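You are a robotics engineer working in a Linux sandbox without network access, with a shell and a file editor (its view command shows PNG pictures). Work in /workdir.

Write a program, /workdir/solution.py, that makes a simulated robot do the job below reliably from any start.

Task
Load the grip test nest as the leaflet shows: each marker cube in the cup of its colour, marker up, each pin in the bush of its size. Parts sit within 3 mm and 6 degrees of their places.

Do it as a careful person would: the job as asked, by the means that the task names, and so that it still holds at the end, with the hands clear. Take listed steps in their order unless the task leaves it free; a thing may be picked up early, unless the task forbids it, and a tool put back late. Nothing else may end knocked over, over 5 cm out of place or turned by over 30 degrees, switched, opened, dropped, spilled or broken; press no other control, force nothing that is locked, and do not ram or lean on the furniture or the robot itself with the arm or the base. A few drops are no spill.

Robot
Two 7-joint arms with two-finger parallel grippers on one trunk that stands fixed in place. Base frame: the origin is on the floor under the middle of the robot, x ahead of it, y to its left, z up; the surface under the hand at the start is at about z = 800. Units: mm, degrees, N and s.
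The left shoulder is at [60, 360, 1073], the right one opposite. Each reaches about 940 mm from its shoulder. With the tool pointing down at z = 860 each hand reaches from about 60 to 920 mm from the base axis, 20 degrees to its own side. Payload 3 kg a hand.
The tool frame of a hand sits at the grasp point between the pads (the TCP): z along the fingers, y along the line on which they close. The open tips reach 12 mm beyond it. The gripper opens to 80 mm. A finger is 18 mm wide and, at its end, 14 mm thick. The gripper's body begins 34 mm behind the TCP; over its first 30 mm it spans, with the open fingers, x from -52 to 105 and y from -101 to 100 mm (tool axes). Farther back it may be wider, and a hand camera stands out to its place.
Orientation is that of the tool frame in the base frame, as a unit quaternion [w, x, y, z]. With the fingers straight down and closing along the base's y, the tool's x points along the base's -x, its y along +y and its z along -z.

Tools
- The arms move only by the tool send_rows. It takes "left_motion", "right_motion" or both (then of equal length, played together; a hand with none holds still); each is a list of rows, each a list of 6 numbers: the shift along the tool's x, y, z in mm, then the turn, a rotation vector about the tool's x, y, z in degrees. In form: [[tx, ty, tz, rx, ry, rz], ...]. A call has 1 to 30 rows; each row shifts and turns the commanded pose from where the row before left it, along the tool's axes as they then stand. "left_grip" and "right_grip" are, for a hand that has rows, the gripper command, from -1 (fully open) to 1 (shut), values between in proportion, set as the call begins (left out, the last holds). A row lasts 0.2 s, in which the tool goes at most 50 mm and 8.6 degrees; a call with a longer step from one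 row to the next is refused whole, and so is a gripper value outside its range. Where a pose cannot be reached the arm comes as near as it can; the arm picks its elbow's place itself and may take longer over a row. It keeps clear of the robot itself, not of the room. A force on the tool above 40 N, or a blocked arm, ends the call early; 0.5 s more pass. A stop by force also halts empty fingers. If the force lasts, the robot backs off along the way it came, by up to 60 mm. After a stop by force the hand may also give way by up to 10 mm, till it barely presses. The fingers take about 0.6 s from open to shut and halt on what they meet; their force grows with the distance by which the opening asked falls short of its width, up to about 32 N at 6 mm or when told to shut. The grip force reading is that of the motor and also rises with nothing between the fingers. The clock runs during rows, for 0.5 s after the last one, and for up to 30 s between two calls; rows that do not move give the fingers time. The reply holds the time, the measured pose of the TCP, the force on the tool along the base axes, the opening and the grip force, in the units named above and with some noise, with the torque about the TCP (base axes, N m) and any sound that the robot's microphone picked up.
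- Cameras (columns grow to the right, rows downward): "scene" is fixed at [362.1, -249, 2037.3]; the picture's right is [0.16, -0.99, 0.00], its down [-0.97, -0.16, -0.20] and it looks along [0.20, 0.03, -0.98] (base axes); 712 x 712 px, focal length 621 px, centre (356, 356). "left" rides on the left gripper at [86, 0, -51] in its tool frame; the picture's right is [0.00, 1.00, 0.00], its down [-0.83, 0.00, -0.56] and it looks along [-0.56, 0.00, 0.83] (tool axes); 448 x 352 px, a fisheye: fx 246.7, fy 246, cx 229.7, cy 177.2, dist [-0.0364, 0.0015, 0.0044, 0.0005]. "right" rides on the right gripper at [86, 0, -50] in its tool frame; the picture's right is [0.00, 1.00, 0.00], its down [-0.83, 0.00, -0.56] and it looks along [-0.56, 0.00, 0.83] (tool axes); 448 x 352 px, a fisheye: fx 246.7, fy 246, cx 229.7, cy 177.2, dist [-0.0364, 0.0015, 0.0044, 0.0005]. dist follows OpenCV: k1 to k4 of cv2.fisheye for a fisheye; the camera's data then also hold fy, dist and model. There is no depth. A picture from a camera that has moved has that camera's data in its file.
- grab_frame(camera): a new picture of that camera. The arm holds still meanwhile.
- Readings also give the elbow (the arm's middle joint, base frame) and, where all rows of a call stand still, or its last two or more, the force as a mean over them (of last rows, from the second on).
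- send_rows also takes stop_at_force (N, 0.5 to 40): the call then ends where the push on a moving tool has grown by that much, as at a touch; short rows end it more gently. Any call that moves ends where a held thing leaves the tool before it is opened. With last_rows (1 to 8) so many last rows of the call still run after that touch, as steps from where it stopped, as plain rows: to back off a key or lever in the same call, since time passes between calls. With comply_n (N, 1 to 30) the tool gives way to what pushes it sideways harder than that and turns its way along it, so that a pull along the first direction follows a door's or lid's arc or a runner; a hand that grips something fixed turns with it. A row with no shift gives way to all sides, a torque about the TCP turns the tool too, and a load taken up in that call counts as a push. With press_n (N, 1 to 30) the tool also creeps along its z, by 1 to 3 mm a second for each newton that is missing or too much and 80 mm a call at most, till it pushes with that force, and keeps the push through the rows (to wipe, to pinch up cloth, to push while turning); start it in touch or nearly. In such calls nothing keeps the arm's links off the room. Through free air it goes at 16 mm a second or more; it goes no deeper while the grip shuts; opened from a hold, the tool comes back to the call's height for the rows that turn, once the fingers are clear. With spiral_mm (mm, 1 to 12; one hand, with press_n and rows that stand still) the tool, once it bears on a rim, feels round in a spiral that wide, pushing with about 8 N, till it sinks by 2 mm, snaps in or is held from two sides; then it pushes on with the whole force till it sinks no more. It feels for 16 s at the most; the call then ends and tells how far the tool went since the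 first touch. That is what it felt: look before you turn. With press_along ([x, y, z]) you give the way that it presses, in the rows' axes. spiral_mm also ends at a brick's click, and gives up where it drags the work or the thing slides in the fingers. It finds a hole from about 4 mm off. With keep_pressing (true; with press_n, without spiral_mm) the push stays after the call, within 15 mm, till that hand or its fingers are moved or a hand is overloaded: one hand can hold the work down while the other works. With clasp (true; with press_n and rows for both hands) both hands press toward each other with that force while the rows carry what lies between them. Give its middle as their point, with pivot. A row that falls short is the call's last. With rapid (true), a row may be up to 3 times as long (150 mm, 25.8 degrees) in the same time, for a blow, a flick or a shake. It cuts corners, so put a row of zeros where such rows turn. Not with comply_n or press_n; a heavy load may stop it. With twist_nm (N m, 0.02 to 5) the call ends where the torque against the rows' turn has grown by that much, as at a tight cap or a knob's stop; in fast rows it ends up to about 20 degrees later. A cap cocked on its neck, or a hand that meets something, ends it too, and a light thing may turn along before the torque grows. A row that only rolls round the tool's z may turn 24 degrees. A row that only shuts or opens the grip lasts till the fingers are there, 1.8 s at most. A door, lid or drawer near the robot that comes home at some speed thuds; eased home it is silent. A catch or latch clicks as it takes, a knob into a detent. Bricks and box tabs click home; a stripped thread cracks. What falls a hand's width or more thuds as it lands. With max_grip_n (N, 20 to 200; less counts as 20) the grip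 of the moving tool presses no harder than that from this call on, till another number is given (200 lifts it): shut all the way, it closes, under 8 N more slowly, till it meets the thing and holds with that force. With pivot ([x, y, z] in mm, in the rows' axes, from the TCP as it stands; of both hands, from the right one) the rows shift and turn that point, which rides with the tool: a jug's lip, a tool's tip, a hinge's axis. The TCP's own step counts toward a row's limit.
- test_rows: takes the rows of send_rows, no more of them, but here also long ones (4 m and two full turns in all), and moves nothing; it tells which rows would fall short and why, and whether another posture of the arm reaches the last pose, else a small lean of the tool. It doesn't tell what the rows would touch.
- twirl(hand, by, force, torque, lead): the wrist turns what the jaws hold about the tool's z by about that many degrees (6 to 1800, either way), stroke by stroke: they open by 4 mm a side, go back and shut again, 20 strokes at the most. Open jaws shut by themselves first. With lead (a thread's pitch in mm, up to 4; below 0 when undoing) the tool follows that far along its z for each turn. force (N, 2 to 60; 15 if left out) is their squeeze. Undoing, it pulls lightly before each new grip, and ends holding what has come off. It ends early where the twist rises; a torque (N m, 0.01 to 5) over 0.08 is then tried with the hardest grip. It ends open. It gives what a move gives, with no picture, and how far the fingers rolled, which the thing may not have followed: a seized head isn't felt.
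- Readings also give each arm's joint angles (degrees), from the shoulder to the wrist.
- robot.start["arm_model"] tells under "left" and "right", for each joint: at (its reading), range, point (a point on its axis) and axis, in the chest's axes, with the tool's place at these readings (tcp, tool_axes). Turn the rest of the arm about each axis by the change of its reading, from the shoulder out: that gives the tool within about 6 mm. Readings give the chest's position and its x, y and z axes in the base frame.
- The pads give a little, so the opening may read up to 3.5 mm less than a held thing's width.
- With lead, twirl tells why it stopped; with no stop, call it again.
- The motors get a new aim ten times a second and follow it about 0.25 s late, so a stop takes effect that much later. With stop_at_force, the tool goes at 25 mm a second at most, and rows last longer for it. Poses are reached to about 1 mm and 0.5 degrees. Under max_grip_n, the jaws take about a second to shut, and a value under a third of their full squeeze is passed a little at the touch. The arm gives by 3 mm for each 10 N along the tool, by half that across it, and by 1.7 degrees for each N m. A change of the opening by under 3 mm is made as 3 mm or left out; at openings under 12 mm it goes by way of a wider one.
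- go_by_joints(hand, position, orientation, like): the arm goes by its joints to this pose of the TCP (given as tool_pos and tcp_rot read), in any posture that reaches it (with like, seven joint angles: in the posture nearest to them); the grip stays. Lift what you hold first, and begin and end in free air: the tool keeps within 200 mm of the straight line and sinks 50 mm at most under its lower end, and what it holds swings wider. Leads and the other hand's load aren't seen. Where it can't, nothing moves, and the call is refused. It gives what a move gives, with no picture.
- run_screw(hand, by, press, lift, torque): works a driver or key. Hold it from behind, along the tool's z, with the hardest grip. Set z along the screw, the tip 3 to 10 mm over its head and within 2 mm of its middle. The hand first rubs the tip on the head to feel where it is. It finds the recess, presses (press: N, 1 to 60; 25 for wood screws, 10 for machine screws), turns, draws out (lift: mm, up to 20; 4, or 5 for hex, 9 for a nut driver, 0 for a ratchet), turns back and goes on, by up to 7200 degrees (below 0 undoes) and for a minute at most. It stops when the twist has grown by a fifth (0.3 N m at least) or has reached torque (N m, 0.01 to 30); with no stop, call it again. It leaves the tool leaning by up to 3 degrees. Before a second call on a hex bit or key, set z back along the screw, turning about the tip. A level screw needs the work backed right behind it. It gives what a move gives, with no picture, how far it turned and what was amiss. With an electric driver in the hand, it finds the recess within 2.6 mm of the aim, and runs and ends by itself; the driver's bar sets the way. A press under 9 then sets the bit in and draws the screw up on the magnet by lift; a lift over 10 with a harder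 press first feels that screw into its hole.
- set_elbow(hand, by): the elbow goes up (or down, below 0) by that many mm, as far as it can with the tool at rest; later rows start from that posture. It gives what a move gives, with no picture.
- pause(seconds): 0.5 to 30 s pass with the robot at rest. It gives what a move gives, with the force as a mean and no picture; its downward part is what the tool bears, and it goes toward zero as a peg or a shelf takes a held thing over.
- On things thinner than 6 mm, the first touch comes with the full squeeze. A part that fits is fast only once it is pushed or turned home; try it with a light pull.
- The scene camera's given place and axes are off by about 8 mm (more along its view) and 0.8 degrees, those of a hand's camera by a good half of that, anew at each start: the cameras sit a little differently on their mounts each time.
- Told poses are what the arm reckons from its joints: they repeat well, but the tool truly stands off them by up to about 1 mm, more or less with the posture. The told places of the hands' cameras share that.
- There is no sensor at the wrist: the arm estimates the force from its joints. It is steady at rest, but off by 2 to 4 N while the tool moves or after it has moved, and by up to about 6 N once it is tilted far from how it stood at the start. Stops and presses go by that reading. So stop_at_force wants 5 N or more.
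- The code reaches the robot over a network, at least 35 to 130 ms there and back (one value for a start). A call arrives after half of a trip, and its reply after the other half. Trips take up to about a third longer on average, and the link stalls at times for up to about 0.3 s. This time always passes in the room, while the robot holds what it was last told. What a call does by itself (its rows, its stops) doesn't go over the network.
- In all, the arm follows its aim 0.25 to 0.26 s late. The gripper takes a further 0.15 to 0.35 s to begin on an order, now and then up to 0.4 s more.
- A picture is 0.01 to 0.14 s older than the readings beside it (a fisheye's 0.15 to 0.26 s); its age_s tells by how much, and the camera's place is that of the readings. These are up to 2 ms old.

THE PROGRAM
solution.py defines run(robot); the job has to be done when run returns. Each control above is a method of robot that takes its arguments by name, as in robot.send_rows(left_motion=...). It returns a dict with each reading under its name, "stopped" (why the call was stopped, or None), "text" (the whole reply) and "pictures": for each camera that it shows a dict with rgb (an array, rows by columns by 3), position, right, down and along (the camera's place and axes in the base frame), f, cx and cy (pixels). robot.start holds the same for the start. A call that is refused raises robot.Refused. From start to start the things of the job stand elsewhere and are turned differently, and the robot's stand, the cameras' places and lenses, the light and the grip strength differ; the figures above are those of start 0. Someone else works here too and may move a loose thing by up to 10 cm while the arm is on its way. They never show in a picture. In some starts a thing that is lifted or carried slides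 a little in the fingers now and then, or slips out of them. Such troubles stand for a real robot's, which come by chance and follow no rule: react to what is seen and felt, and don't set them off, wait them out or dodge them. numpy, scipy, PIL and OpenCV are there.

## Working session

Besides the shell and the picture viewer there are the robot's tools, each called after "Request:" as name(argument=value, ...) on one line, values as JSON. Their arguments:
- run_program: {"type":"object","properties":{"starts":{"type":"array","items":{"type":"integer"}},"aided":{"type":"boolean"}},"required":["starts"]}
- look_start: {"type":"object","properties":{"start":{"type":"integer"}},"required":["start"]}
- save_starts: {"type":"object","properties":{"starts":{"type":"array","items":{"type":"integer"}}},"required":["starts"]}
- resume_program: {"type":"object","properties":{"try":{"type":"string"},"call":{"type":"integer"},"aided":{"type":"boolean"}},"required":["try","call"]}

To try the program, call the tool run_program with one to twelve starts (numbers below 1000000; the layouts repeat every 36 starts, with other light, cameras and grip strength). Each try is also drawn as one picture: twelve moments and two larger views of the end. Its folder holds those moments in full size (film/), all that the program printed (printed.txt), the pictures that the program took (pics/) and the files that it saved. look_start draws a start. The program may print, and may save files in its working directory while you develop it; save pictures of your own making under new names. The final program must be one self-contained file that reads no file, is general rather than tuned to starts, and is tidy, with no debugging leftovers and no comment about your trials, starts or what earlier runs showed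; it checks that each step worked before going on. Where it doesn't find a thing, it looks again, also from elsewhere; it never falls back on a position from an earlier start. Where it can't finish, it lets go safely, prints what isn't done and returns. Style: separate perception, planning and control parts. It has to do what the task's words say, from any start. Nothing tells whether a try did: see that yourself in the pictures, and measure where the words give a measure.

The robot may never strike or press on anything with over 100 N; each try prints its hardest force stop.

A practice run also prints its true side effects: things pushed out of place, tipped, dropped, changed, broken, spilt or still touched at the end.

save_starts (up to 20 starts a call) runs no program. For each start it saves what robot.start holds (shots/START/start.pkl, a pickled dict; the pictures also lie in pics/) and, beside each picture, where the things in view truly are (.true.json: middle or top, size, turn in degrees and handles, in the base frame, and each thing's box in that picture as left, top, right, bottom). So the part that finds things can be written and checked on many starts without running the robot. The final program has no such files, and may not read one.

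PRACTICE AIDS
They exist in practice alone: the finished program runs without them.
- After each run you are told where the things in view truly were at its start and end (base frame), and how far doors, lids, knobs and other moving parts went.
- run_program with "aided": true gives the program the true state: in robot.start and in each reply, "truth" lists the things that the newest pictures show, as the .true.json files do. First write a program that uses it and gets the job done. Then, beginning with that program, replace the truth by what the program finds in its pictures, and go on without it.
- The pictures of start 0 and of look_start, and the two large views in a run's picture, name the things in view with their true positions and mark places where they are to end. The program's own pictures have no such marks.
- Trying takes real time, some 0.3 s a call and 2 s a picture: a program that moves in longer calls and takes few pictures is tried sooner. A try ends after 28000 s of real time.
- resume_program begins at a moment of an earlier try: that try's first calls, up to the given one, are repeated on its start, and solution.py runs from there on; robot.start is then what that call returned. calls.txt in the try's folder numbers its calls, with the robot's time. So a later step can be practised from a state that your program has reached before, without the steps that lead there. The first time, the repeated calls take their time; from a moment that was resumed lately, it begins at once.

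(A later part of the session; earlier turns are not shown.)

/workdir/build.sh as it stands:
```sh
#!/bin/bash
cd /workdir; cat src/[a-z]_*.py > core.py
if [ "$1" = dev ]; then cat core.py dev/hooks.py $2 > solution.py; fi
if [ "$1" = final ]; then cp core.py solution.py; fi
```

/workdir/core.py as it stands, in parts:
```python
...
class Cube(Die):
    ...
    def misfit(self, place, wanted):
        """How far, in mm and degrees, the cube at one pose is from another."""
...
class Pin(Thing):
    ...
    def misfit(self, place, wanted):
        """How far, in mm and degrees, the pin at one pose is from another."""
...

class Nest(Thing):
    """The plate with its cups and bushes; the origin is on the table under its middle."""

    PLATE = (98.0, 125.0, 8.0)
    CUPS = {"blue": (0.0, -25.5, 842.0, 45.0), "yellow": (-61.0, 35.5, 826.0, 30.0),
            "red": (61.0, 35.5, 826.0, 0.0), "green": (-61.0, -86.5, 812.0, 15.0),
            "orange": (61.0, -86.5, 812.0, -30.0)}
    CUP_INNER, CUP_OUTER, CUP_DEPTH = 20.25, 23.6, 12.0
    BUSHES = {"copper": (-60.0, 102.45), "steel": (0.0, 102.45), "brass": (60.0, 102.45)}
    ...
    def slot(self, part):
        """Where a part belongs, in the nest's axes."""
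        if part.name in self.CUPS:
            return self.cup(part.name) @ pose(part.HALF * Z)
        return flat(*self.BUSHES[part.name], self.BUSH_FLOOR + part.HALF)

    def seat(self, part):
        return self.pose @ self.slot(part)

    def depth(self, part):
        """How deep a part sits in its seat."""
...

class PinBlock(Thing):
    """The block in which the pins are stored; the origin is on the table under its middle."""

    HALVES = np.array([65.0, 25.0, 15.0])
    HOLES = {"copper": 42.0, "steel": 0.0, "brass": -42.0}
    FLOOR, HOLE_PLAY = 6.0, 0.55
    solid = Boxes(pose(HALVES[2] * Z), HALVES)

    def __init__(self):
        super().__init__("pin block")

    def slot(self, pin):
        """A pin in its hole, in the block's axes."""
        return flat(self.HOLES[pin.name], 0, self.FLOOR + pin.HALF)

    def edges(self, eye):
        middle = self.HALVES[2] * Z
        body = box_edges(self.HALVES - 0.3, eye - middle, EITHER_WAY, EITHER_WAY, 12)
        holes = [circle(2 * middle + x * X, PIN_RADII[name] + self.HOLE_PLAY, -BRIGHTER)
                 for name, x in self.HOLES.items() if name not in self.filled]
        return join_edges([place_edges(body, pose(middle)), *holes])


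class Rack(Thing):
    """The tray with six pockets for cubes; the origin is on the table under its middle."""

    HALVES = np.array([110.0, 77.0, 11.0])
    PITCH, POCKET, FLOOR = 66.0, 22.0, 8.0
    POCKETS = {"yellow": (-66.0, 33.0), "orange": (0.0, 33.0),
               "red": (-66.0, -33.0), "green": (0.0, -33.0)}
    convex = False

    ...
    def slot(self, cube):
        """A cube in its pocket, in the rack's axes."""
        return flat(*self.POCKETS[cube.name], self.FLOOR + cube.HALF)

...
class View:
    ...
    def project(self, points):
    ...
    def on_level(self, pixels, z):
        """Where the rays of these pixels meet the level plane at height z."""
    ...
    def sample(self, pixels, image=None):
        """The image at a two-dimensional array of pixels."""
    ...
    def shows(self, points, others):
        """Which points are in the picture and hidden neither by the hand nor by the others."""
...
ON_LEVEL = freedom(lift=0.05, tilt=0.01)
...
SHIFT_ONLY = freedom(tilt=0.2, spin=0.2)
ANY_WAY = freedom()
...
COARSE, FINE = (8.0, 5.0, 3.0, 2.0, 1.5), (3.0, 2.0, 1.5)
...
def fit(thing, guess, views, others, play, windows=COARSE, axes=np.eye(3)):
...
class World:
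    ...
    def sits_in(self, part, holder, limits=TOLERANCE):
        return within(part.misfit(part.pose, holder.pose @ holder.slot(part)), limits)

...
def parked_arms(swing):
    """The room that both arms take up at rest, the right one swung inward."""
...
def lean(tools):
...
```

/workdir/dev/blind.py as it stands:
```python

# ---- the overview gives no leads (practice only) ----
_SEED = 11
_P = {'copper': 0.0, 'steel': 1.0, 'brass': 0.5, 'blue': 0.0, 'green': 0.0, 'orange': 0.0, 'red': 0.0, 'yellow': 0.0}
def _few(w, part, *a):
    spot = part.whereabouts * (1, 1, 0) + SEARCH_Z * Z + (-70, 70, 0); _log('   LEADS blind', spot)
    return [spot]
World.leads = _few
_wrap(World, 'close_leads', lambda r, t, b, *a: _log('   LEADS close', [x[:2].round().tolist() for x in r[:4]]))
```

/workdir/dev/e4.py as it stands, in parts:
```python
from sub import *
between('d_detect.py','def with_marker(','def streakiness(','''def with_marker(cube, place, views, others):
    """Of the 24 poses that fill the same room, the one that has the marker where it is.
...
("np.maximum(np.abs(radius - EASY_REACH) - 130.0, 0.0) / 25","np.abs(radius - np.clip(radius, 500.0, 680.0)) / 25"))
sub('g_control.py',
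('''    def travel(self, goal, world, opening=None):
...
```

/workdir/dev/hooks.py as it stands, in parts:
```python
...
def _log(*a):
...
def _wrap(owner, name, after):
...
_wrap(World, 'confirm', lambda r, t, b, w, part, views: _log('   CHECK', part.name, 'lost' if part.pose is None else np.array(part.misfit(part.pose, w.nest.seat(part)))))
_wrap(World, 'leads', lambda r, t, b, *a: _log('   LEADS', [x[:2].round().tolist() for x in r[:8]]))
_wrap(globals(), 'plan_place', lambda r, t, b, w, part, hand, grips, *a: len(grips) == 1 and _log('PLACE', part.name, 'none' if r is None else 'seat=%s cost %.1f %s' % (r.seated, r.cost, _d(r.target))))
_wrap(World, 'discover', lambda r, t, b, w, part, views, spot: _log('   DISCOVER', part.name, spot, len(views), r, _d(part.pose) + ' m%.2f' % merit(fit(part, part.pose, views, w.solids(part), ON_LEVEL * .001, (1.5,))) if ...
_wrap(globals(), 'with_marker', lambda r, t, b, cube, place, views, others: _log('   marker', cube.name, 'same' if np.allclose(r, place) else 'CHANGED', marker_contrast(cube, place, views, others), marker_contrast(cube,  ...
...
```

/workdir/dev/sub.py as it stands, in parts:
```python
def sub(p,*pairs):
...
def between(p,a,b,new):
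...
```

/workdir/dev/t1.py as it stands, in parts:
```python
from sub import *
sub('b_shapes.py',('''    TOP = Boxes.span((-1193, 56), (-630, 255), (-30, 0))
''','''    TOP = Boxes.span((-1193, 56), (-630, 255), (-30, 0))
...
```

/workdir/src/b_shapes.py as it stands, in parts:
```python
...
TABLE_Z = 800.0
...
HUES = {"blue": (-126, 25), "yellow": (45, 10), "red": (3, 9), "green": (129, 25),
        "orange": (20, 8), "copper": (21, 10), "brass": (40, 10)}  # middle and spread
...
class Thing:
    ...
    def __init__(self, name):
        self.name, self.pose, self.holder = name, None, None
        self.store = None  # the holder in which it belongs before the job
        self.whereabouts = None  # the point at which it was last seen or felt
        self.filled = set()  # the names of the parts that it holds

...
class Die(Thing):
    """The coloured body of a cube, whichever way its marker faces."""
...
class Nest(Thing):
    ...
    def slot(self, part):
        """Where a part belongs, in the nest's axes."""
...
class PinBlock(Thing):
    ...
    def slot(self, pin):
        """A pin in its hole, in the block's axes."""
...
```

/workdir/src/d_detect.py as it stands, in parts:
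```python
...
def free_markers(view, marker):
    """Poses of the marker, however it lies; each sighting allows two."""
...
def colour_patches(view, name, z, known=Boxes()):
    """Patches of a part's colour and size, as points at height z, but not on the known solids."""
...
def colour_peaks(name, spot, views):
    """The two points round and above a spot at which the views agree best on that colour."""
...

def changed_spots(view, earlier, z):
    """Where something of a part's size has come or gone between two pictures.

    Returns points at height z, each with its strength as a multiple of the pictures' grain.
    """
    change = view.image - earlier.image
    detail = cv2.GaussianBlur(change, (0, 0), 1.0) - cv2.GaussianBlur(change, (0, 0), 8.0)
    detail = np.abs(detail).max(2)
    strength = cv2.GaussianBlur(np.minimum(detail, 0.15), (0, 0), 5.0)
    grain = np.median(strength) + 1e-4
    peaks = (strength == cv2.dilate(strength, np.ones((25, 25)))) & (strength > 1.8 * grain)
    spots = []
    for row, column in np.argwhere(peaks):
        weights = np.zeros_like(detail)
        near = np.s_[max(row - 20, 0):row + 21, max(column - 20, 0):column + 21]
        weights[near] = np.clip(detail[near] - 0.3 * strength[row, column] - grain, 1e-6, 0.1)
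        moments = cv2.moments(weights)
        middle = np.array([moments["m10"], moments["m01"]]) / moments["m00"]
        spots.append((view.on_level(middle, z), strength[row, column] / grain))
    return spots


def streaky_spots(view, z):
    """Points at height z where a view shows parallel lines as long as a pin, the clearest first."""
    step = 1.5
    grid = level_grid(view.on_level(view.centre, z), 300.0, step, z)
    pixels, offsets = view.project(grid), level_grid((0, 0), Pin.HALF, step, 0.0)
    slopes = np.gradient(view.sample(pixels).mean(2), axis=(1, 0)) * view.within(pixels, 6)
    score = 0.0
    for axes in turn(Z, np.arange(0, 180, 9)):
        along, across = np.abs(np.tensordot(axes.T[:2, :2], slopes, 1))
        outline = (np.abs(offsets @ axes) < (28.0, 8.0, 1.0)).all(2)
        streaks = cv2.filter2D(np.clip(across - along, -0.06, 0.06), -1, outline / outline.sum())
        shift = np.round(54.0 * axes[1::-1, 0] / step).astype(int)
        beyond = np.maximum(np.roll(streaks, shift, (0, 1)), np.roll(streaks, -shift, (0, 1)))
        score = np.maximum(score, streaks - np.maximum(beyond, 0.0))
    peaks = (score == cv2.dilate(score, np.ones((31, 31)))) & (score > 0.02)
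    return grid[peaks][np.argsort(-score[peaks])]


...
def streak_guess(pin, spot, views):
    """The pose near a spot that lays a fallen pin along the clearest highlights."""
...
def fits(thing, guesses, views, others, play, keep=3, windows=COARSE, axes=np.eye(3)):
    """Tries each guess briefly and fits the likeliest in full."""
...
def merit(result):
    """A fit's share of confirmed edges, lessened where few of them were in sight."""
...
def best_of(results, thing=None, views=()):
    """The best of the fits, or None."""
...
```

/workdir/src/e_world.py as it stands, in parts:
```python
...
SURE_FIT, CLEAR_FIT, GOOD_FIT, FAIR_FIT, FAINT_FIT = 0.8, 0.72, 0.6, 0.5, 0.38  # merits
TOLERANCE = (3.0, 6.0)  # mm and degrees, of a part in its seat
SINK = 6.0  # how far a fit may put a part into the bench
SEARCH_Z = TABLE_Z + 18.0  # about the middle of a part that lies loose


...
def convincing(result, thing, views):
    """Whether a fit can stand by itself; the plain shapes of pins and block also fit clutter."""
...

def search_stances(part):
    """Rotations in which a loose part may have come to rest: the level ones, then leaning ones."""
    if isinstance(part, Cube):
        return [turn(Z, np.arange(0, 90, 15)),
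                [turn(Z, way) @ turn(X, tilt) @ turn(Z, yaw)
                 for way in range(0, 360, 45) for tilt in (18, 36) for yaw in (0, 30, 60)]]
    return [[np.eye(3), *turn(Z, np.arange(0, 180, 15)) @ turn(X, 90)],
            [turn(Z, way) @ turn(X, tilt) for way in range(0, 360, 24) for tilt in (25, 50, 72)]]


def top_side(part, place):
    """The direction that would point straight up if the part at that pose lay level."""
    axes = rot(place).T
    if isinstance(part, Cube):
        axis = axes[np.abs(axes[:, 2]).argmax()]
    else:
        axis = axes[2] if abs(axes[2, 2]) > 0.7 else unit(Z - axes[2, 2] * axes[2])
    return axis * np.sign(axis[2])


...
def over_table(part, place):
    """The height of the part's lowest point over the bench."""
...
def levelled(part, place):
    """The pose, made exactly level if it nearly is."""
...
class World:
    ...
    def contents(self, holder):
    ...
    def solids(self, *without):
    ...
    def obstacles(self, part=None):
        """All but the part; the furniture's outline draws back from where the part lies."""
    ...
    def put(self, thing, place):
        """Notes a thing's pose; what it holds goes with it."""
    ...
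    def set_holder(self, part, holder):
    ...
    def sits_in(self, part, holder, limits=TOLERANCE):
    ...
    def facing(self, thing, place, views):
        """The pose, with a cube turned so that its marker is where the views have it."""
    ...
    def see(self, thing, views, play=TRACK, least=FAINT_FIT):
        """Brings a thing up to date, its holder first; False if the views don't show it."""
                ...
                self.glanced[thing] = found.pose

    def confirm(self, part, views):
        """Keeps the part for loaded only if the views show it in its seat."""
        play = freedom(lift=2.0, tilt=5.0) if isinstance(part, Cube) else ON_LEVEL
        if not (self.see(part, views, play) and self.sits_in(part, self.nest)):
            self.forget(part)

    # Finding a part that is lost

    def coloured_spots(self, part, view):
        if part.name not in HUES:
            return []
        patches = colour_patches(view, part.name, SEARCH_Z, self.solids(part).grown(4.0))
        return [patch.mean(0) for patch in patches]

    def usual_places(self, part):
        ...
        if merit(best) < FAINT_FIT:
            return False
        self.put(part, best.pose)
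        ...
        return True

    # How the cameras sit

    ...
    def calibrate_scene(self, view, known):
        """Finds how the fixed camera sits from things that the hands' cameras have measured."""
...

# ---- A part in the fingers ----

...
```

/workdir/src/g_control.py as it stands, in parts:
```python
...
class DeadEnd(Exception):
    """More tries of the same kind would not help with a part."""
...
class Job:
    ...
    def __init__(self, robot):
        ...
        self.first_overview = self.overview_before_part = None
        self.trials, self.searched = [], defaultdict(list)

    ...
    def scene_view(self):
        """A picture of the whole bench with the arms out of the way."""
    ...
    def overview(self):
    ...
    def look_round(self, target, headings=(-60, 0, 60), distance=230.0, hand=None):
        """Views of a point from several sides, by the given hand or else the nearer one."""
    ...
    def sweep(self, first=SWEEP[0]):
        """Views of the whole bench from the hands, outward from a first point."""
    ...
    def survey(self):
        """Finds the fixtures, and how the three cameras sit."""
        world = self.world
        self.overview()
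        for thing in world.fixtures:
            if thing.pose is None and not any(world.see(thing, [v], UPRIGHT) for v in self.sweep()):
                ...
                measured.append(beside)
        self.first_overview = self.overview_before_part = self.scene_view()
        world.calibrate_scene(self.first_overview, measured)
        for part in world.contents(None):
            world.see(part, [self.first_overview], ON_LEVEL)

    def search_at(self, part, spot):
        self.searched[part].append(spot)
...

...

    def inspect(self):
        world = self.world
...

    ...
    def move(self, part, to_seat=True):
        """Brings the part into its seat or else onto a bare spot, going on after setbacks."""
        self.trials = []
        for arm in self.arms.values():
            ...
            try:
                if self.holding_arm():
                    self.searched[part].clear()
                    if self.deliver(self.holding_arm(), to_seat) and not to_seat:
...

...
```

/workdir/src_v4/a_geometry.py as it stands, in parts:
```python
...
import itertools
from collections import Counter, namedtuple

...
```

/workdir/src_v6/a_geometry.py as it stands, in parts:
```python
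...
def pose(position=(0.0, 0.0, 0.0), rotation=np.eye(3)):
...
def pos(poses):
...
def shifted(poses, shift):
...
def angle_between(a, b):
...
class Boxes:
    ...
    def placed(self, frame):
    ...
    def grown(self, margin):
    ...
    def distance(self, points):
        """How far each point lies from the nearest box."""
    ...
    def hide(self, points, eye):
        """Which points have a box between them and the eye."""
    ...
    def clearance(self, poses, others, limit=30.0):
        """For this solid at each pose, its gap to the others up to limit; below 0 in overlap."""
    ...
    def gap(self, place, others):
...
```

```bash
cd /workdir && rm -rf src_v7 && cp -r src src_v7 && cat dev/sub.py && cd dev && cat > edit_search.py <<'EOF'
from sub import *
between('d_detect.py','def changed_spots(view, earlier, z):','def streaky_spots(view, z):','''class Changes:
    """Where something of a part's size has come or gone between two pictures of the bench."""

    def __init__(self, view, earlier):
        change = view.image - earlier.image
        detail = cv2.GaussianBlur(change, (0, 0), 1.0) - cv2.GaussianBlur(change, (0, 0), 8.0)
        self.view, self.detail = view, np.abs(detail).max(2)
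        self.spread = cv2.GaussianBlur(np.minimum(self.detail, 0.15), (0, 0), 5.0)
        self.grain = np.median(self.spread) + 1e-4

    def strength(self, point):
        """The change at a point, as a multiple of the pictures' grain."""
        pixel = self.view.project(point[None, None])
        return self.view.sample(pixel, self.spread)[0, 0] / self.grain

    def spots(self, z):
        """The middles of the changes as points at height z, each with its strength."""
        peaks = self.spread == cv2.dilate(self.spread, np.ones((25, 25)))
        for row, column in np.argwhere(peaks & (self.spread > 1.8 * self.grain)):
            peak, weights = self.spread[row, column], np.zeros_like(self.detail)
            near = np.s_[max(row - 20, 0):row + 21, max(column - 20, 0):column + 21]
            weights[near] = np.clip(self.detail[near] - 0.3 * peak - self.grain, 1e-6, 0.1)
            moments = cv2.moments(weights)
            middle = np.array([moments["m10"], moments["m01"]]) / moments["m00"]
            yield self.view.on_level(middle, z), peak / self.grain


''')
s=open('/workdir/src/e_world.py').read()
a=s.index('    # Finding a part that is lost'); b=s.index('    # How the cameras sit')
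s=s[:a]+s[b:]
a=s.index('def search_stances(part):'); b=s.index('def top_side(')
stances=s[a:b]; s=s[:a]+s[b:]
s=s.replace('''SINK = 6.0  # how far a fit may put a part into the bench
SEARCH_Z = TABLE_Z + 18.0  # about the middle of a part that lies loose
''','')
new='''# ---- Finding a part that is lost ----

SEARCH_Z = TABLE_Z + 18.0  # about the middle of a part that lies loose
SINK = 6.0  # how far a fit may put a part into the bench
CLEAR_CHANGE = 3.0  # in grains


'''+stances+'''class Search:
    """A search for one part, from a new overview and earlier ones, the latest of them first."""

    def __init__(self, world, part, overview, earlier_overviews, arms):
        self.world, self.part, self.overview, self.arms = world, part, overview, arms
        self.changes = [Changes(overview, earlier) for earlier in earlier_overviews]

    # Where to look

    def coloured_spots(self, view):
        if self.part.name not in HUES:
            return []
        known = self.world.solids(self.part).grown(4.0)
        return [patch.mean(0) for patch in colour_patches(view, self.part.name, SEARCH_Z, known)]

    def usual_places(self):
        """Where the part was last, and where it belongs before and after the job."""
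        part, holders = self.part, filter(None, (self.part.store, self.world.nest))
        slots = [pos(holder.pose @ holder.slot(part)) for holder in holders]
        return [slots[0] if part.whereabouts is None else part.whereabouts, *slots]

    def ruled_out(self, point):
        """Whether the overviews show that nothing has come to lie at a point.

        This keeps the edges of the furniture from passing for a pin that has no colour.
        """
        screens = self.arms + self.world.solids(self.part, self.world.bench).grown(3.0)
        return (self.part.name not in HUES and self.overview.shows(point[None], screens)[0]
                and all(changes.strength(point) < CLEAR_CHANGE for changes in self.changes))

    def ranked(self, leads):
        """The spots of leads, given with their strengths, on the bench and the likeliest first."""
        last, bench = self.usual_places()[0], self.world.bench

        def doubt(lead):
            spot, strength = lead
            repeats = sum(np.linalg.norm(spot - other) < 20.0 for other in self.part.searched)
            return np.linalg.norm(spot - last) / 150.0 - np.log2(strength) + 2.0 * repeats

        spots, tops = [], (bench.TOP + bench.SIDE_STAND).placed(bench.pose)
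        for spot, _ in sorted(leads, key=doubt):
            fresh = all(np.linalg.norm(spot - other) > 15.0 for other in spots)
            if fresh and tops.distance(spot[None]) < 25.0:
                spots.append(spot)
        return spots

    def leads(self):
        """Spots at which the part may be, from the overviews."""
        leads = [(spot * (1, 1, 0) + SEARCH_Z * Z, 4.0) for spot in self.usual_places()]
        leads += [(spot, 6.0) for spot in self.coloured_spots(self.overview)]
        for age, changes in enumerate(self.changes):
            for spot, strength in changes.spots(SEARCH_Z):
                if self.arms.hide(spot[None], self.overview.eye)[0]:  # they never park quite alike
                    strength /= 6.0
                leads.append((spot, min(strength, 16.0) / 6.0 ** age))
        return self.ranked(leads)

    def close_leads(self, view):
        """Spots at which the part may be, from a hand's view."""
        coloured = self.part.name in HUES
        spots = self.coloured_spots(view) if coloured else streaky_spots(view, SEARCH_Z)
        spots = itertools.filterfalse(self.ruled_out, spots)
        return self.ranked([(spot, 1 / rank) for rank, spot in enumerate(spots, 1)])

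    # What a close look shows

    def dropped(self, spot, axes):
        """The part with these axes, let down at a spot till it touches."""
        heights = np.arange(TABLE_Z + 130.0, TABLE_Z, -2.0)
        places = pose(spot * (1, 1, 0) + heights[:, None] * Z, axes)
        touching = self.part.solid.clearance(places, self.world.obstacles(self.part), 5.0) < -1.5
        return places[max(touching.argmax() - 1, 0) if touching.any() else -1]

    def open_holes(self):
        """The part's pose in each vacant hole that is wide enough for it."""
        world, part = self.world, self.part
        return [holder.pose @ holder.slot(pin) for holder in (world.block, world.nest)
                for pin in world.parts if isinstance(pin, Pin) and isinstance(part, Pin)
                and pin.radius >= part.radius and pin.holder is not holder]

    def could_rest(self, place):
        """Whether the part at that pose is borne by something and sunk into nothing."""
        world, part = self.world, self.part
        for hole in self.open_holes():
            offset = pos(place) - pos(hole)
            if np.hypot(*offset[:2]) < 14.0 and -4.0 < offset[2] < 26.0 and abs(place[2, 2]) > 0.85:
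                return True
        height = over_table(part, place)
        if height < -SINK or part.solid.gap(place, world.solids(part, world.bench)) < -3.5:
            return False
        level = angle_between(top_side(part, place), Z) < 6.0
        return (level and height < 3.5) or part.solid.gap(place, world.solids(part)) < 4.0

    def credible(self, result, views):
        if self.ruled_out(pos(result.pose)):
            return False
        if merit(result) > SURE_FIT and over_table(self.part, result.pose) > -SINK:
            return True
        return convincing(result, self.part, views) and self.could_rest(result.pose)

    def candidates(self, views, spot):
        """Credible fits of the part near a spot; the long search only if none is clear."""
        part, others = self.part, self.world.solids(self.part)

        def credible_fits(model, guesses, play=ANY_WAY, windows=COARSE):
            results = fits(model, guesses, views, others, play, 8, windows)
            return [result for result in results if self.credible(result, views)]

        spots = [spot, *(spot + 12.0 * way for way in (X, Y, -X, -Y))]
        spots += self.coloured_spots(views[0])[:2]
        if isinstance(part, Cube):
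            markers = [marker for view in views for marker in free_markers(view, part.marker)]
            found = credible_fits(part, [marker @ pose(-part.HALF * Z) for marker in markers])
            body, spots = Die(part.name), spots + colour_peaks(part.name, spot, views)
        else:
            body, streak = part, streak_guess(part, spot, views)  # highlights lie above the axis
            lowered = [shifted(streak, -depth * Z) for depth in (0.0, 1.5, 3.0, 5.0)]
            holes = [shifted(hole, lift * Z) for hole in self.open_holes() for lift in (0, 15)
                     if np.linalg.norm(pos(hole) - spot) < 72.0]
            found = credible_fits(part, [streak, *holes])
            found += credible_fits(part, lowered, SHIFT_ONLY, COARSE[1:])
        for stances in search_stances(part):
            if not any(merit(result) > CLEAR_FIT for result in found):
                guesses = [self.dropped(point, axes) for axes in stances for point in spots]
                found += credible_fits(body, guesses)
        return found

    def discover(self, views, spot):
        """Looks for the part near a spot, however it may stand, lie or lean."""
        world, part = self.world, self.part
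        for holder in (world.nest, world.rack, world.block):
            if holder.solid.placed(holder.pose).distance(spot[None]) < 70.0:
                world.see(holder, views, ON_LEVEL)
        best = best_of(self.candidates(views, spot), part, views)
        if best is None:
            return False
        place = levelled(part, world.facing(part, best.pose, views))
        best = fit(part, place, views, world.solids(part), SHIFT_ONLY, FINE)
        if merit(best) < FAINT_FIT:
            return False
        world.put(part, best.pose)
        for holder in filter(None, (part.store, world.nest)):
            if world.sits_in(part, holder, TOLERANCE if holder is world.nest else (5.0, 6.0)):
                world.set_holder(part, holder)
        return True


'''
s=s.replace('# ---- A part in the fingers ----',new+'# ---- A part in the fingers ----')
open('/workdir/src/e_world.py','w').write(s)
sub('b_shapes.py',('''        self.filled = set()  # the names''','''        self.searched = []  # the spots at which it has been sought since it was last held
        self.filled = set()  # the names'''))
between('g_control.py','    def search_at(self, part, spot):','    def inspect(self):','''    def search_at(self, search, spot):
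        search.part.searched.append(spot)
        views = self.look_round(spot)
        return bool(views) and search.discover(views, spot)

    def find(self, part):
        """Follows up what the overview suggests, then goes over the whole bench."""
        earlier = [self.overview_before_part, self.first_overview]
        search = Search(self.world, part, self.overview(), earlier, parked_arms(self.swing))
        leads = search.leads()
        if any(self.search_at(search, spot) for spot in leads[:8]):
            return
        for view in self.sweep(leads[0]):
            if any(self.search_at(search, spot) for spot in search.close_leads(view)[:3]):
                return
        raise DeadEnd("it was not found")

''')
sub('g_control.py',('self.trials, self.searched = [], defaultdict(list)','self.trials = []'),('self.searched[part].clear()','part.searched.clear()'),
 ('''        world = self.world
        self.overview()
        for thing in world.fixtures:''','''        world = self.world
        self.first_overview = self.overview()
        for thing in world.fixtures:'''),
 ('''        self.first_overview = self.overview_before_part = self.scene_view()
        world.calibrate_scene(self.first_overview, measured)
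        for part in world.contents(None):
            world.see(part, [self.first_overview], ON_LEVEL)''','''        self.overview_before_part = overview = self.scene_view()
        world.calibrate_scene(overview, measured)
        for part in world.contents(None):
            world.see(part, [overview], ON_LEVEL)'''))
EOF
python edit_search.py; cd ..; head -30 src/a_geometry.py; grep -n defaultdict src/*.py
```

```text
def sub(p,*pairs):
    p='/workdir/src/'+p; s=open(p).read()
    for a,b in pairs:
        assert s.count(a)==1,(p,s.count(a),a); s=s.replace(a,b)
    open(p,'w').write(s)
def between(p,a,b,new):
    p='/workdir/src/'+p; s=open(p).read(); i=s.index(a); j=s.index(b,i) if b else len(s)
    open(p,'w').write(s[:i]+new+s[j:])
"""Loads the grip test nest: five marker cubes into their cups, three pins into their bushes.

The parts go in the leaflet's order and each marker is turned as the leaflet draws it.  The file
has five sections: geometry, the shapes of the things, perception (pictures to poses), planning
(poses to grasps and paths) and control (moves, checks and the job).  Units: mm, degrees, N.
"""
import contextlib
import copy
import functools
import itertools
from collections import Counter, defaultdict, namedtuple

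import cv2
import numpy as np
from scipy.linalg import block_diag
from scipy.spatial.transform import Rotation, Slerp

# ======================================================================================
# Geometry.  A pose is a 4 x 4 matrix; most helpers also take stacks of them.
# ======================================================================================

X, Y, Z = np.eye(3)
TOOL_DOWN = np.diag([-1.0, 1.0, -1.0])


def unit(v):
    return v / (np.linalg.norm(v, axis=-1, keepdims=True) + 1e-12)


def wrap(degrees):
src/a_geometry.py:11:from collections import Counter, defaultdict, namedtuple
```

```bash
cd /workdir/dev && cat > e2.py <<'EOF'
from sub import *
sub('a_geometry.py',('Counter, defaultdict, namedtuple','Counter, namedtuple'))
sub('e_world.py',('''        screens = self.arms + self.world.solids(self.part, self.world.bench).grown(3.0)
        return (self.part.name not in HUES and self.overview.shows(point[None], screens)[0]
                and all(changes.strength(point) < CLEAR_CHANGE for changes in self.changes))
''','''        world, part = self.world, self.part
        if part.name in HUES or np.linalg.norm(point - part.store.seat(part)[:3, 3]) < 25.0:
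            return False
        screens = self.arms + world.solids(part, world.bench).grown(3.0)
        return (self.overview.shows(point[None], screens)[0]
                and all(changes.strength(point) < CLEAR_CHANGE for changes in self.changes))
'''.replace('part.store.seat(part)[:3, 3]','pos(part.store.seat(part))')),
('slots = [pos(holder.pose @ holder.slot(part)) for holder in holders]','slots = [pos(holder.seat(part)) for holder in holders]'),
('return [holder.pose @ holder.slot(pin) for holder in (world.block, world.nest)','return [holder.seat(pin) for holder in (world.block, world.nest)'),
('part.misfit(part.pose, holder.pose @ holder.slot(part))','part.misfit(part.pose, holder.seat(part))'))
sub('b_shapes.py',('''    def seat(self, part):
        return self.pose @ self.slot(part)

''',''),('''class Nest(Thing):''','''class Holder(Thing):
    """A thing with places for parts."""

    def slot(self, part):
        """Where a part belongs, in the holder's axes."""
        raise NotImplementedError

    def seat(self, part):
        return self.pose @ self.slot(part)


class Nest(Holder):'''),('class PinBlock(Thing):','class PinBlock(Holder):'),('class Rack(Thing):','class Rack(Holder):'),
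('''        """Where a part belongs, in the nest's axes."""
''',''),('''        """A pin in its hole, in the block's axes."""
''',''),('''        """A cube in its pocket, in the rack's axes."""
''',''))
EOF
python e2.py
python - <<'EOF'
s=open('/workdir/dev/hooks.py').read()
s=s.replace("_wrap(World, 'leads',","_wrap(Search, 'leads',")
s=s.replace("_wrap(World, 'discover', lambda r, t, b, w, part, views, spot: _log(","_wrap(Search, 'discover', lambda r, t, b, s, views, spot: (lambda w, part: _log(").replace("part.holder and part.holder.name, '%.1fs' % t))","part.holder and part.holder.name, '%.1fs' % t))(s.world, s.part))")
open('/workdir/dev/hooks.py','w').write(s)
s=open('/workdir/dev/blind.py').read()
s=s.replace("def _few(w, part, *a):\n    spot = part.whereabouts","def _few(s):\n    spot = s.part.whereabouts").replace("World.leads","Search.leads").replace("_wrap(World, 'close_leads'","_wrap(Search, 'close_leads'")
open('/workdir/dev/blind.py','w').write(s)
EOF
cd .. && ./build.sh dev "dev/drops2.py" && python -c "import solution" && awk 'length>100' core.py; grep -n "_wrap(Search" dev/hooks.py | cut -c1-150; grep -ln "\.candidates\|\.discover\|\.leads" dev/*.py
```

```text
46:_wrap(Search, 'leads', lambda r, t, b, *a: _log('   LEADS', [x[:2].round().tolist() for x in r[:8]]))
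48:_wrap(Search, 'discover', lambda r, t, b, s, views, spot: (lambda w, part: _log('   DISCOVER', part.name, spot, len(views), r, _d(part.pose) + ' m%
dev/blind.py
dev/camtest.py
dev/e4.py
dev/edit_search.py
dev/steel_run.py
dev/t18.py
dev/t_disc.py
```

```bash
cd /workdir && cat > dev/steelonly.py <<'EOF'

_SEED = 21
_P = {'copper': 0.0, 'steel': 1.0, 'brass': 0.4, 'blue': 0.0, 'green': 0.0, 'orange': 0.0, 'red': 0.0, 'yellow': 0.0}
_wrap(Search, 'close_leads', lambda r, t, b, *a: _log('   LEADS close', [x[:2].round().tolist() for x in r[:4]]))
EOF
./build.sh dev "dev/drops2.py dev/steelonly.py"
```

```text
(no output)
```

Request:
run_program(starts=[18,19,6,11])

```text
start 18: the program ran to its end; ended at 1386 s after 749 calls; force stops 0; side effects: none; picture: runs/028_start18/film.png
truly, at the start (base frame, mm): grip test nest middle [648.0, -411.0, 827.0], turned -112.0 degrees; blue marker cube middle [707.0, -895.0, 819.0], turned -93.0 degrees; green marker cube middle [668.0, -88.0, 827.0], turned -101.0 degrees; orange marker cube middle [733.0, -101.0, 827.0], turned -101.0 degrees; red marker cube middle [681.0, -24.0, 827.0], turned -102.0 degrees; yellow marker cube middle [746.0, -37.0, 827.0], turned -102.0 degrees; copper pin middle [771.0, 73.0, 836.0], turned -100.0 degrees; steel pin middle [778.0, 114.0, 836.0], turned -100.0 degrees; brass pin middle [785.0, 155.0, 836.0], turned -100.0 degrees; blank sheet middle [642.0, -428.0, 800.0], its own corners [[493.0, -323.0, 800.0], [493.0, -533.0, 800.0], [790.0, -533.0, 800.0], [790.0, -323.0, 800.0]], 100% lying open; chequered calibration board middle [555.0, 135.0, 807.0], turned -86.0 degrees; parts scale tare button middle [514.0, 285.0, 819.0], slid to -0.0 (shut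 0.0, open 2.0); pin block middle [778.0, 114.0, 815.0], turned -100.0 degrees; parts scale middle [600.0, 340.0, 809.0], turned -90.0 degrees; cube rack middle [701.0, -95.0, 811.0], turned -101.0 degrees; red stop button middle [885.0, 45.0, 870.0], slid to 0.0 (shut 0.0, open 8.0)
truly, at the end (base frame, mm): grip test nest middle [646.0, -409.0, 827.0], turned -111.0 degrees; blue marker cube middle [623.0, -400.0, 861.0], turned -66.0 degrees; green marker cube middle [587.0, -321.0, 831.0], turned -96.0 degrees; orange marker cube middle [543.0, -435.0, 831.0], turned -142.0 degrees; red marker cube middle [658.0, -478.0, 845.0], turned -111.0 degrees; yellow marker cube middle [701.0, -365.0, 845.0], turned -80.0 degrees; copper pin middle [763.0, -389.0, 838.0], turned -141.0 degrees; steel pin middle [742.0, -445.0, 838.0], turned 108.0 degrees; brass pin middle [720.0, -502.0, 838.0], turned -34.0 degrees
truly, parts that move: parts scale tare button slides from 0 (shut) to 2 (open) mm: -0 at the start, -0 to -0 on the way, -0 at the end; red stop button slides from 0 (shut) to 8 (open) mm: 0 at the start, 0 to 0 on the way, 0 at the end; clamp wheel turns from 0 (shut) to 360 (open) degrees: 350 at the start, 350 to 350 on the way, 350 at the end; console power switch turns from -12 (shut) to 12 (open) degrees: 12 at the start, 12 to 12 on the way, 12 at the end; clear button slides from 0 (shut) to 3 (open) mm: -0 at the start, -0 to -0 on the way, -0 at the end; calibrate button slides from 0 (shut) to 3 (open) mm: -0 at the start, -0 to -0 on the way, -0 at the end; scan button slides from 0 (shut) to 3 (open) mm: -0 at the start, -0 to -0 on the way, -0 at the end; camera dial turns from -45 (shut) to 45 (open) degrees: -45 at the start, -45 to -45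 on the way, -45 at the end
steel: it slipped out of the fingers
steel: making room by taking out copper, orange, green, red, yellow
brass: it did not come to rest at the height of its place
brass: it slipped out of the fingers
All parts are in the nest.

start 19: the program ran to its end; ended at 618 s after 356 calls; force stops 0; side effects: none; picture: runs/028_start19/film.png
truly, at the start (base frame, mm): grip test nest middle [665.0, -198.0, 827.0], turned -97.0 degrees; blue marker cube middle [757.0, -695.0, 819.0], turned -93.0 degrees; green marker cube middle [611.0, 49.0, 827.0], turned -92.0 degrees; orange marker cube middle [677.0, 46.0, 827.0], turned -92.0 degrees; red marker cube middle [613.0, 115.0, 827.0], turned -93.0 degrees; yellow marker cube middle [679.0, 112.0, 827.0], turned -93.0 degrees; copper pin middle [793.0, 267.0, 836.0], turned -97.0 degrees; steel pin middle [798.0, 309.0, 836.0], turned -97.0 degrees; brass pin middle [804.0, 351.0, 836.0], turned -97.0 degrees; chequered calibration board middle [605.0, 335.0, 807.0], turned -86.0 degrees; parts scale tare button middle [564.0, 485.0, 819.0], slid to -0.0 (shut 0.0, open 2.0); blank sheet middle [692.0, -228.0, 800.0], its own corners [[543.0, -123.0, 800.0], [543.0, -333.0, 800.0], [840.0, -333.0, 800.0], [840.0, -123.0, 800.0]], 100% lying open; cube rack middle [644.0, 47.0, 811.0], turned -92.0 degrees; parts scale middle [650.0, 540.0, 809.0], turned -90.0 degrees; pin block middle [798.0, 309.0, 815.0], turned -97.0 degrees
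truly, at the end (base frame, mm): grip test nest middle [664.0, -198.0, 827.0], turned -97.0 degrees; blue marker cube middle [639.0, -195.0, 861.0], turned -51.0 degrees; green marker cube middle [585.0, -126.0, 831.0], turned -81.0 degrees; orange marker cube middle [572.0, -248.0, 831.0], turned -127.0 degrees; red marker cube middle [692.0, -262.0, 845.0], turned -97.0 degrees; yellow marker cube middle [706.0, -142.0, 845.0], turned -66.0 degrees; copper pin middle [773.0, -150.0, 838.0], turned 143.0 degrees; steel pin middle [765.0, -210.0, 838.0], turned -65.0 degrees; brass pin middle [759.0, -269.0, 838.0], turned -178.0 degrees; parts scale tare button middle [564.0, 485.0, 819.0], slid to -0.0 (shut 0.0, open 2.0)
truly, parts that move: parts scale tare button slides from 0 (shut) to 2 (open) mm: -0 at the start, -0 to -0 on the way, -0 at the end; clamp wheel turns from 0 (shut) to 360 (open) degrees: 350 at the start, 350 to 350 on the way, 350 at the end; console power switch turns from -12 (shut) to 12 (open) degrees: 12 at the start, 12 to 12 on the way, 12 at the end; calibrate button slides from 0 (shut) to 3 (open) mm: -0 at the start, -0 to -0 on the way, -0 at the end; clear button slides from 0 (shut) to 3 (open) mm: -0 at the start, -0 to -0 on the way, -0 at the end; scan button slides from 0 (shut) to 3 (open) mm: -0 at the start, -0 to -0 on the way, -0 at the end; red stop button slides from 0 (shut) to 8 (open) mm: 0 at the start, 0 to 0 on the way, 0 at the end; camera dial turns from -45 (shut) to 45 (open) degrees: -45 at the start, -45 to -45 on the way, -45 at the end
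steel: it slipped out of the fingers
brass: it slipped out of the fingers
All parts are in the nest.

start 6: the program ran to its end; ended at 2605 s after 1301 calls; force stops 0; side effects: none; picture: runs/028_start6/film.png
truly, at the start (base frame, mm): grip test nest middle [653.0, -266.0, 827.0], turned -70.0 degrees; blue marker cube middle [757.0, -745.0, 819.0], turned -93.0 degrees; green marker cube middle [697.0, 47.0, 827.0], turned -73.0 degrees; orange marker cube middle [760.0, 66.0, 827.0], turned -73.0 degrees; red marker cube middle [678.0, 110.0, 827.0], turned -74.0 degrees; yellow marker cube middle [741.0, 129.0, 827.0], turned -74.0 degrees; copper pin middle [792.0, 228.0, 836.0], turned -92.0 degrees; steel pin middle [793.0, 270.0, 836.0], turned -92.0 degrees; brass pin middle [795.0, 312.0, 836.0], turned -92.0 degrees; chequered calibration board middle [605.0, 285.0, 807.0], turned -86.0 degrees; parts scale tare button middle [564.0, 435.0, 819.0], slid to -0.0 (shut 0.0, open 2.0); parts scale middle [650.0, 490.0, 809.0], turned -90.0 degrees; blank sheet middle [692.0, -278.0, 800.0], its own corners [[543.0, -173.0, 800.0], [543.0, -383.0, 800.0], [840.0, -383.0, 800.0], [840.0, -173.0, 800.0]], 100% lying open; pin block middle [793.0, 270.0, 815.0], turned -92.0 degrees; cube rack middle [729.0, 56.0, 811.0], turned -73.0 degrees
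truly, at the end (base frame, mm): grip test nest middle [655.0, -267.0, 827.0], turned -70.0 degrees; blue marker cube middle [631.0, -277.0, 861.0], turned -25.0 degrees; green marker cube middle [552.0, -240.0, 831.0], turned -55.0 degrees; orange marker cube middle [594.0, -355.0, 831.0], turned -99.0 degrees; red marker cube middle [709.0, -312.0, 845.0], turned -70.0 degrees; yellow marker cube middle [667.0, -199.0, 845.0], turned -40.0 degrees; copper pin middle [730.0, -176.0, 838.0], turned -70.0 degrees; steel pin middle [872.0, 143.0, 806.0], turned 171.0 degrees; brass pin middle [795.0, 312.0, 836.0], turned -92.0 degrees; blank sheet middle [692.0, -278.0, 800.0], its own corners [[544.0, -173.0, 800.0], [544.0, -383.0, 800.0], [841.0, -383.0, 800.0], [841.0, -173.0, 800.0]], 100% lying open; cube rack middle [729.0, 57.0, 811.0], turned -73.0 degrees; nest leaflet middle [1005.0, -335.0, 933.0], turned -90.0 degrees; console power switch middle [932.0, 10.0, 853.0], turned to 12.0 degrees (shut -12.0, open 12.0); marker pen middle [980.0, -100.0, 809.0], turned -6.0 degrees; drop area sheet middle [690.0, -555.0, 800.0], its own corners [[543.0, -448.0, 800.0], [540.0, -658.0, 800.0], [837.0, -662.0, 800.0], [840.0, -452.0, 800.0]], 100% lying open; clear button middle [928.0, 64.0, 852.0], slid to -0.0 (shut 0.0, open 3.0)
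truly, parts that move: parts scale tare button slides from 0 (shut) to 2 (open) mm: -0 at the start, -0 to -0 on the way, -0 at the end; console power switch turns from -12 (shut) to 12 (open) degrees: 12 at the start, 12 to 12 on the way, 12 at the end; clear button slides from 0 (shut) to 3 (open) mm: -0 at the start, -0 to -0 on the way, -0 at the end; red stop button slides from 0 (shut) to 8 (open) mm: 0 at the start, 0 to 0 on the way, 0 at the end; scan button slides from 0 (shut) to 3 (open) mm: -0 at the start, -0 to -0 on the way, -0 at the end; calibrate button slides from 0 (shut) to 3 (open) mm: -0 at the start, -0 to -0 on the way, -0 at the end; clamp wheel turns from 0 (shut) to 360 (open) degrees: 350 at the start, 350 to 350 on the way, 350 at the end; camera dial turns from -45 (shut) to 45 (open) degrees: -45 at the start, -45 to -45 on the way, -45 at the end
blue: it slipped out of the fingers
blue: it slipped out of the fingers
steel: it slipped out of the fingers
steel: the fingers did not close on it squarely
steel: it does not stay in one place
steel: the fingers met something on the way down
steel: the fingers did not close on it squarely
steel: the fingers did not close on it squarely
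steel: the fingers did not close on it squarely

    self.load_all()
    ~~~~~~~~~~~~~^^
  File "solution.py", line 2452, in load_all
    step(part)
    ~~~~^^^^^^
  File "solution.py", line 2432, in load
    self.move(part)
    ~~~~~~~~~^^^^^^
  File "solution.py", line 2418, in move
    self.fetch(part, to_seat)
    ~~~~~~~~~~^^^^^^^^^^^^^^^
  File "solution.py", line 2331, in fetch
    plan = self.choose_transfer(part, to_seat)
  File "solution.py", line 2321, in choose_transfer
    self.find(part)
    ~~~~~~~~~^^^^^^
  File "solution.py", line 2287, in find
    if any(self.search_at(search, spot) for spot in leads[:8]):
       ~~~^^^^^^^^^^^^^^^^^^^^^^^^^^^^^^^^^^^^^^^^^^^^^^^^^^^^
  File "solution.py", line 2287, in <genexpr>
    if any(self.search_at(search, spot) for spot in leads[:8]):
           ~~~~~~~~~~~~~~^^^^^^^^^^^^^^
  File "solution.py", line 2279, in search_at
    views = self.look_round(spot)
  File "solution.py", line 2247, in look_round
    views.append(self.arms[hand].look())
                 ~~~~~~~~~~~~~~~~~~~~^^
  File "solution.py", line 2051, in look
    picture = self.call("grab_frame", camera=self.hand)["pictures"][self.hand]
              ~~~~~~~~~^^^^^^^^^^^^^^^^^^^^^^^^^^^^^^^^
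  File "solution.py", line 2046, in call
    return getattr(self.robot, control)(**arguments)
           ~~~~~~~^^^^^^^^^^^^^^^^^^^^^
  File "solution.py", line 2583, in _capped
    if len(s.calls) > 1300: raise RuntimeError('too long')
                            ^^^^^^^^^^^^^^^^^^^^^^^^^^^^^^
RuntimeError: too long

start 11: the program ran to its end; ended at 514 s after 286 calls; force stops 0; side effects: none; picture: runs/028_start11/film.png
truly, at the start (base frame, mm): grip test nest middle [733.0, -293.0, 827.0], turned -84.0 degrees; blue marker cube middle [807.0, -745.0, 819.0], turned -93.0 degrees; green marker cube middle [635.0, 7.0, 827.0], turned -66.0 degrees; orange marker cube middle [695.0, 34.0, 827.0], turned -66.0 degrees; red marker cube middle [608.0, 67.0, 827.0], turned -67.0 degrees; yellow marker cube middle [668.0, 94.0, 827.0], turned -67.0 degrees; copper pin middle [810.0, 264.0, 836.0], turned -112.0 degrees; steel pin middle [825.0, 303.0, 836.0], turned -112.0 degrees; brass pin middle [841.0, 341.0, 836.0], turned -112.0 degrees; chequered calibration board middle [655.0, 285.0, 807.0], turned -86.0 degrees; parts scale tare button middle [614.0, 435.0, 819.0], slid to -0.0 (shut 0.0, open 2.0); blank sheet middle [742.0, -278.0, 800.0], its own corners [[593.0, -173.0, 800.0], [593.0, -383.0, 800.0], [890.0, -383.0, 800.0], [890.0, -173.0, 800.0]], 100% lying open; pin block middle [825.0, 303.0, 815.0], turned -112.0 degrees; cube rack middle [665.0, 20.0, 811.0], turned -66.0 degrees; parts scale middle [700.0, 490.0, 809.0], turned -90.0 degrees
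truly, at the end (base frame, mm): grip test nest middle [736.0, -292.0, 827.0], turned -83.0 degrees; blue marker cube middle [711.0, -295.0, 861.0], turned -38.0 degrees; green marker cube middle [642.0, -242.0, 831.0], turned -68.0 degrees; orange marker cube middle [658.0, -363.0, 831.0], turned -114.0 degrees; red marker cube middle [778.0, -348.0, 845.0], turned -84.0 degrees; yellow marker cube middle [764.0, -228.0, 845.0], turned -53.0 degrees; copper pin middle [831.0, -220.0, 838.0], turned 156.0 degrees; steel pin middle [838.0, -280.0, 838.0], turned -136.0 degrees; brass pin middle [845.0, -340.0, 838.0], turned -160.0 degrees
truly, parts that move: parts scale tare button slides from 0 (shut) to 2 (open) mm: -0 at the start, -0 to -0 on the way, -0 at the end; console power switch turns from -12 (shut) to 12 (open) degrees: 12 at the start, 12 to 12 on the way, 12 at the end; clear button slides from 0 (shut) to 3 (open) mm: -0 at the start, -0 to -0 on the way, -0 at the end; calibrate button slides from 0 (shut) to 3 (open) mm: -0 at the start, -0 to -0 on the way, -0 at the end; scan button slides from 0 (shut) to 3 (open) mm: -0 at the start, -0 to -0 on the way, -0 at the end; clamp wheel turns from 0 (shut) to 360 (open) degrees: 350 at the start, 350 to 350 on the way, 350 at the end; red stop button slides from 0 (shut) to 8 (open) mm: 0 at the start, 0 to 0 on the way, 0 at the end
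steel: it slipped out of the fingers
All parts are in the nest.
```

```bash
cd /workdir && grep -n -E "INJECT|LEADS|DISCOVER|SETBACK|PLAN steel" runs/028_start6/log.txt | cut -c1-200 | head -70
```

```text
74:SETBACK it slipped out of the fingers
81:   LEADS [[716.0, -605.0], [747.0, -744.0], [738.0, -504.0], [781.0, -504.0], [706.0, -554.0], [768.0, -520.0], [846.0, -770.0], [888.0, -772.0]]
89:   DISCOVER blue [ 715.65 -604.54  818.  ] 3 True [ 721.33 -603.98  819.32] y-73.0 t0.3 m0.91 None 0.8s
101:SETBACK it slipped out of the fingers
108:   LEADS [[675.0, -448.0], [651.0, -543.0], [686.0, -545.0], [749.0, -527.0], [603.0, -544.0], [773.0, -555.0], [713.0, -604.0], [763.0, -603.0]]
116:   DISCOVER blue [ 675.37 -447.52  818.  ] 3 True [ 680.55 -441.03  819.3 ] y-44.8 t0.4 m0.94 None 0.7s
352:PLAN steel left cost 10.5 open 25 0.4s
364:INJECT drop steel rackside [813.2 121.6 889.2]
366:SETBACK it slipped out of the fingers
373:   LEADS [[871.0, 123.0], [804.0, 283.0], [813.0, 122.0], [754.0, 144.0], [767.0, 90.0], [793.0, 268.0], [766.0, 168.0], [742.0, 127.0]]
380:   DISCOVER steel [870.75 122.58 818.  ] 3 True [891.4   82.87 845.34] y-0.2 t89.9 m0.64 None 10.2s
381:PLAN steel left cost 64.6 open 72 0.4s
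400:   LEADS [[804.0, 283.0], [891.0, 83.0], [870.0, 122.0], [765.0, 90.0], [763.0, 14.0], [754.0, 146.0], [793.0, 268.0], [759.0, 72.0]]
408:   DISCOVER steel [803.63 283.16 818.  ] 3 False  None 11.2s
415:   DISCOVER steel [891.4   82.87 818.  ] 3 True [893.59  92.61 850.1 ] y1.0 t90.1 m0.53 None 8.8s
417:PLAN steel left cost 64.6 open 72 0.2s
426:SETBACK the fingers did not close on it squarely
434:   LEADS [[871.0, 123.0], [766.0, 89.0], [754.0, 147.0], [763.0, 17.0], [803.0, 283.0], [759.0, 72.0], [789.0, -40.0], [742.0, 127.0]]
441:   DISCOVER steel [870.66 122.85 818.  ] 3 True [891.52  97.76 845.01] y1.0 t90.0 m0.47 None 7.1s
442:PLAN steel left cost 64.7 open 72 0.2s
448:PLAN steel none 0.2s
457:   LEADS [[764.0, 93.0], [756.0, 146.0], [764.0, 17.0], [804.0, 283.0], [759.0, 72.0], [742.0, 127.0], [791.0, -40.0], [805.0, 258.0]]
465:   DISCOVER steel [764.22  92.62 818.  ] 3 False  None 6.0s
474:   DISCOVER steel [755.96 146.45 818.  ] 3 False  None 6.3s
482:   DISCOVER steel [764.5  16.6 818. ] 3 False  None 6.1s
490:   DISCOVER steel [803.61 283.31 818.  ] 3 False  None 6.2s
498:   DISCOVER steel [759.02  71.79 818.  ] 3 True [764.84  63.74 835.8 ] y-121.5 t46.9 m0.56 None 6.0s
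499:PLAN steel right cost 3.9 open 25 0.2s
516:   LEADS [[700.0, 114.0], [703.0, 47.0], [742.0, 127.0], [789.0, -40.0], [653.0, 54.0], [633.0, 108.0], [805.0, 258.0], [750.0, -235.0]]
524:   DISCOVER steel [700.13 113.95 818.  ] 3 False  None 8.0s
532:   DISCOVER steel [703.41  46.54 818.  ] 3 False  None 6.4s
540:   DISCOVER steel [741.89 126.91 818.  ] 3 True [746.16 120.41 837.95] y-136.5 t38.2 m0.59 None 5.7s
541:PLAN steel right cost 3.2 open 25 0.2s
558:   LEADS [[714.0, 69.0], [638.0, 97.0], [653.0, 56.0], [804.0, 258.0], [791.0, -39.0], [746.0, 120.0], [750.0, -235.0], [730.0, -167.0]]
566:   DISCOVER steel [714.38  69.46 818.  ] 3 False  None 9.1s
574:   DISCOVER steel [638.36  96.57 818.  ] 3 False  None 7.1s
582:   DISCOVER steel [653.39  56.14 818.  ] 3 True [695.42  41.59 837.62] y-133.8 t49.5 m0.53 None 8.2s
583:PLAN steel right cost 3.9 open 25 0.3s
595:SETBACK it does not stay in one place
601:   LEADS [[783.0, -44.0], [750.0, -235.0], [730.0, -167.0], [681.0, -182.0], [695.0, 42.0], [666.0, -198.0], [804.0, 258.0], [645.0, -256.0]]
609:   DISCOVER steel [782.93 -43.7  818.  ] 3 False  None 9.8s
617:   DISCOVER steel [ 750.44 -234.65  818.  ] 3 False  None 10.9s
625:   DISCOVER steel [ 729.65 -166.96  818.  ] 3 False  None 11.2s
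633:   DISCOVER steel [ 681.07 -181.62  818.  ] 3 False  None 10.2s
643:   DISCOVER steel [695.42  41.59 818.  ] 3 False  None 9.8s
653:   DISCOVER steel [ 666.2  -198.19  818.  ] 3 False  None 10.4s
663:   DISCOVER steel [804.48 257.74 818.  ] 3 False  None 9.7s
673:   DISCOVER steel [ 644.82 -255.59  818.  ] 3 False  None 9.9s
678:   LEADS close [[760.0, -185.0], [658.0, 112.0], [863.0, 143.0], [776.0, 47.0]]
687:   DISCOVER steel [ 759.82 -185.35  818.  ] 3 False  None 10.5s
697:   DISCOVER steel [657.82 111.65 818.  ] 3 False  None 9.9s
704:   DISCOVER steel [863.32 143.15 818.  ] 3 True [888.64 124.53 846.63] y-179.2 t90.0 m0.55 None 9.8s
705:PLAN steel left cost 62.1 open 72 0.5s
723:   LEADS [[871.0, 122.0], [753.0, 144.0], [804.0, 283.0], [763.0, 15.0], [759.0, 72.0], [742.0, 127.0], [727.0, -300.0], [804.0, 258.0]]
730:   DISCOVER steel [870.55 122.16 818.  ] 3 True [873.12 138.79 811.72] y-5.0 t94.4 m0.67 None 9.6s
731:PLAN steel left cost 62.6 open 65 0.6s
738:SETBACK the fingers met something on the way down
746:   LEADS [[804.0, 283.0], [755.0, 145.0], [742.0, 127.0], [759.0, 72.0], [805.0, 258.0], [763.0, 17.0], [727.0, -300.0], [698.0, 125.0]]
754:   DISCOVER steel [803.77 283.29 818.  ] 3 False  None 9.1s
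763:   DISCOVER steel [754.94 145.12 818.  ] 3 False  None 9.9s
771:   DISCOVER steel [741.83 126.9  818.  ] 3 False  None 6.3s
779:   DISCOVER steel [758.88  71.76 818.  ] 3 False  None 6.0s
787:   DISCOVER steel [804.54 257.91 818.  ] 3 False  None 6.2s
795:   DISCOVER steel [762.93  17.47 818.  ] 3 True [782.34  -2.94 836.01] y-112.0 t46.4 m0.57 None 6.4s
796:PLAN steel right cost 3.7 open 25 0.2s
813:   LEADS [[782.0, -3.0], [727.0, -300.0], [710.0, -307.0], [561.0, -233.0], [791.0, -39.0], [764.0, 93.0], [605.0, -351.0], [590.0, -354.0]]
821:   DISCOVER steel [782.34  -2.94 818.  ] 3 True [781.58  -3.89 840.19] y-100.6 t43.0 m0.55 None 7.1s
822:PLAN steel right cost 3.2 open 25 0.2s
831:SETBACK the fingers did not close on it squarely
839:   LEADS [[736.0, 0.0], [781.0, -4.0], [727.0, -300.0], [710.0, -307.0], [561.0, -233.0], [791.0, -40.0], [766.0, 91.0], [605.0, -351.0]]
```

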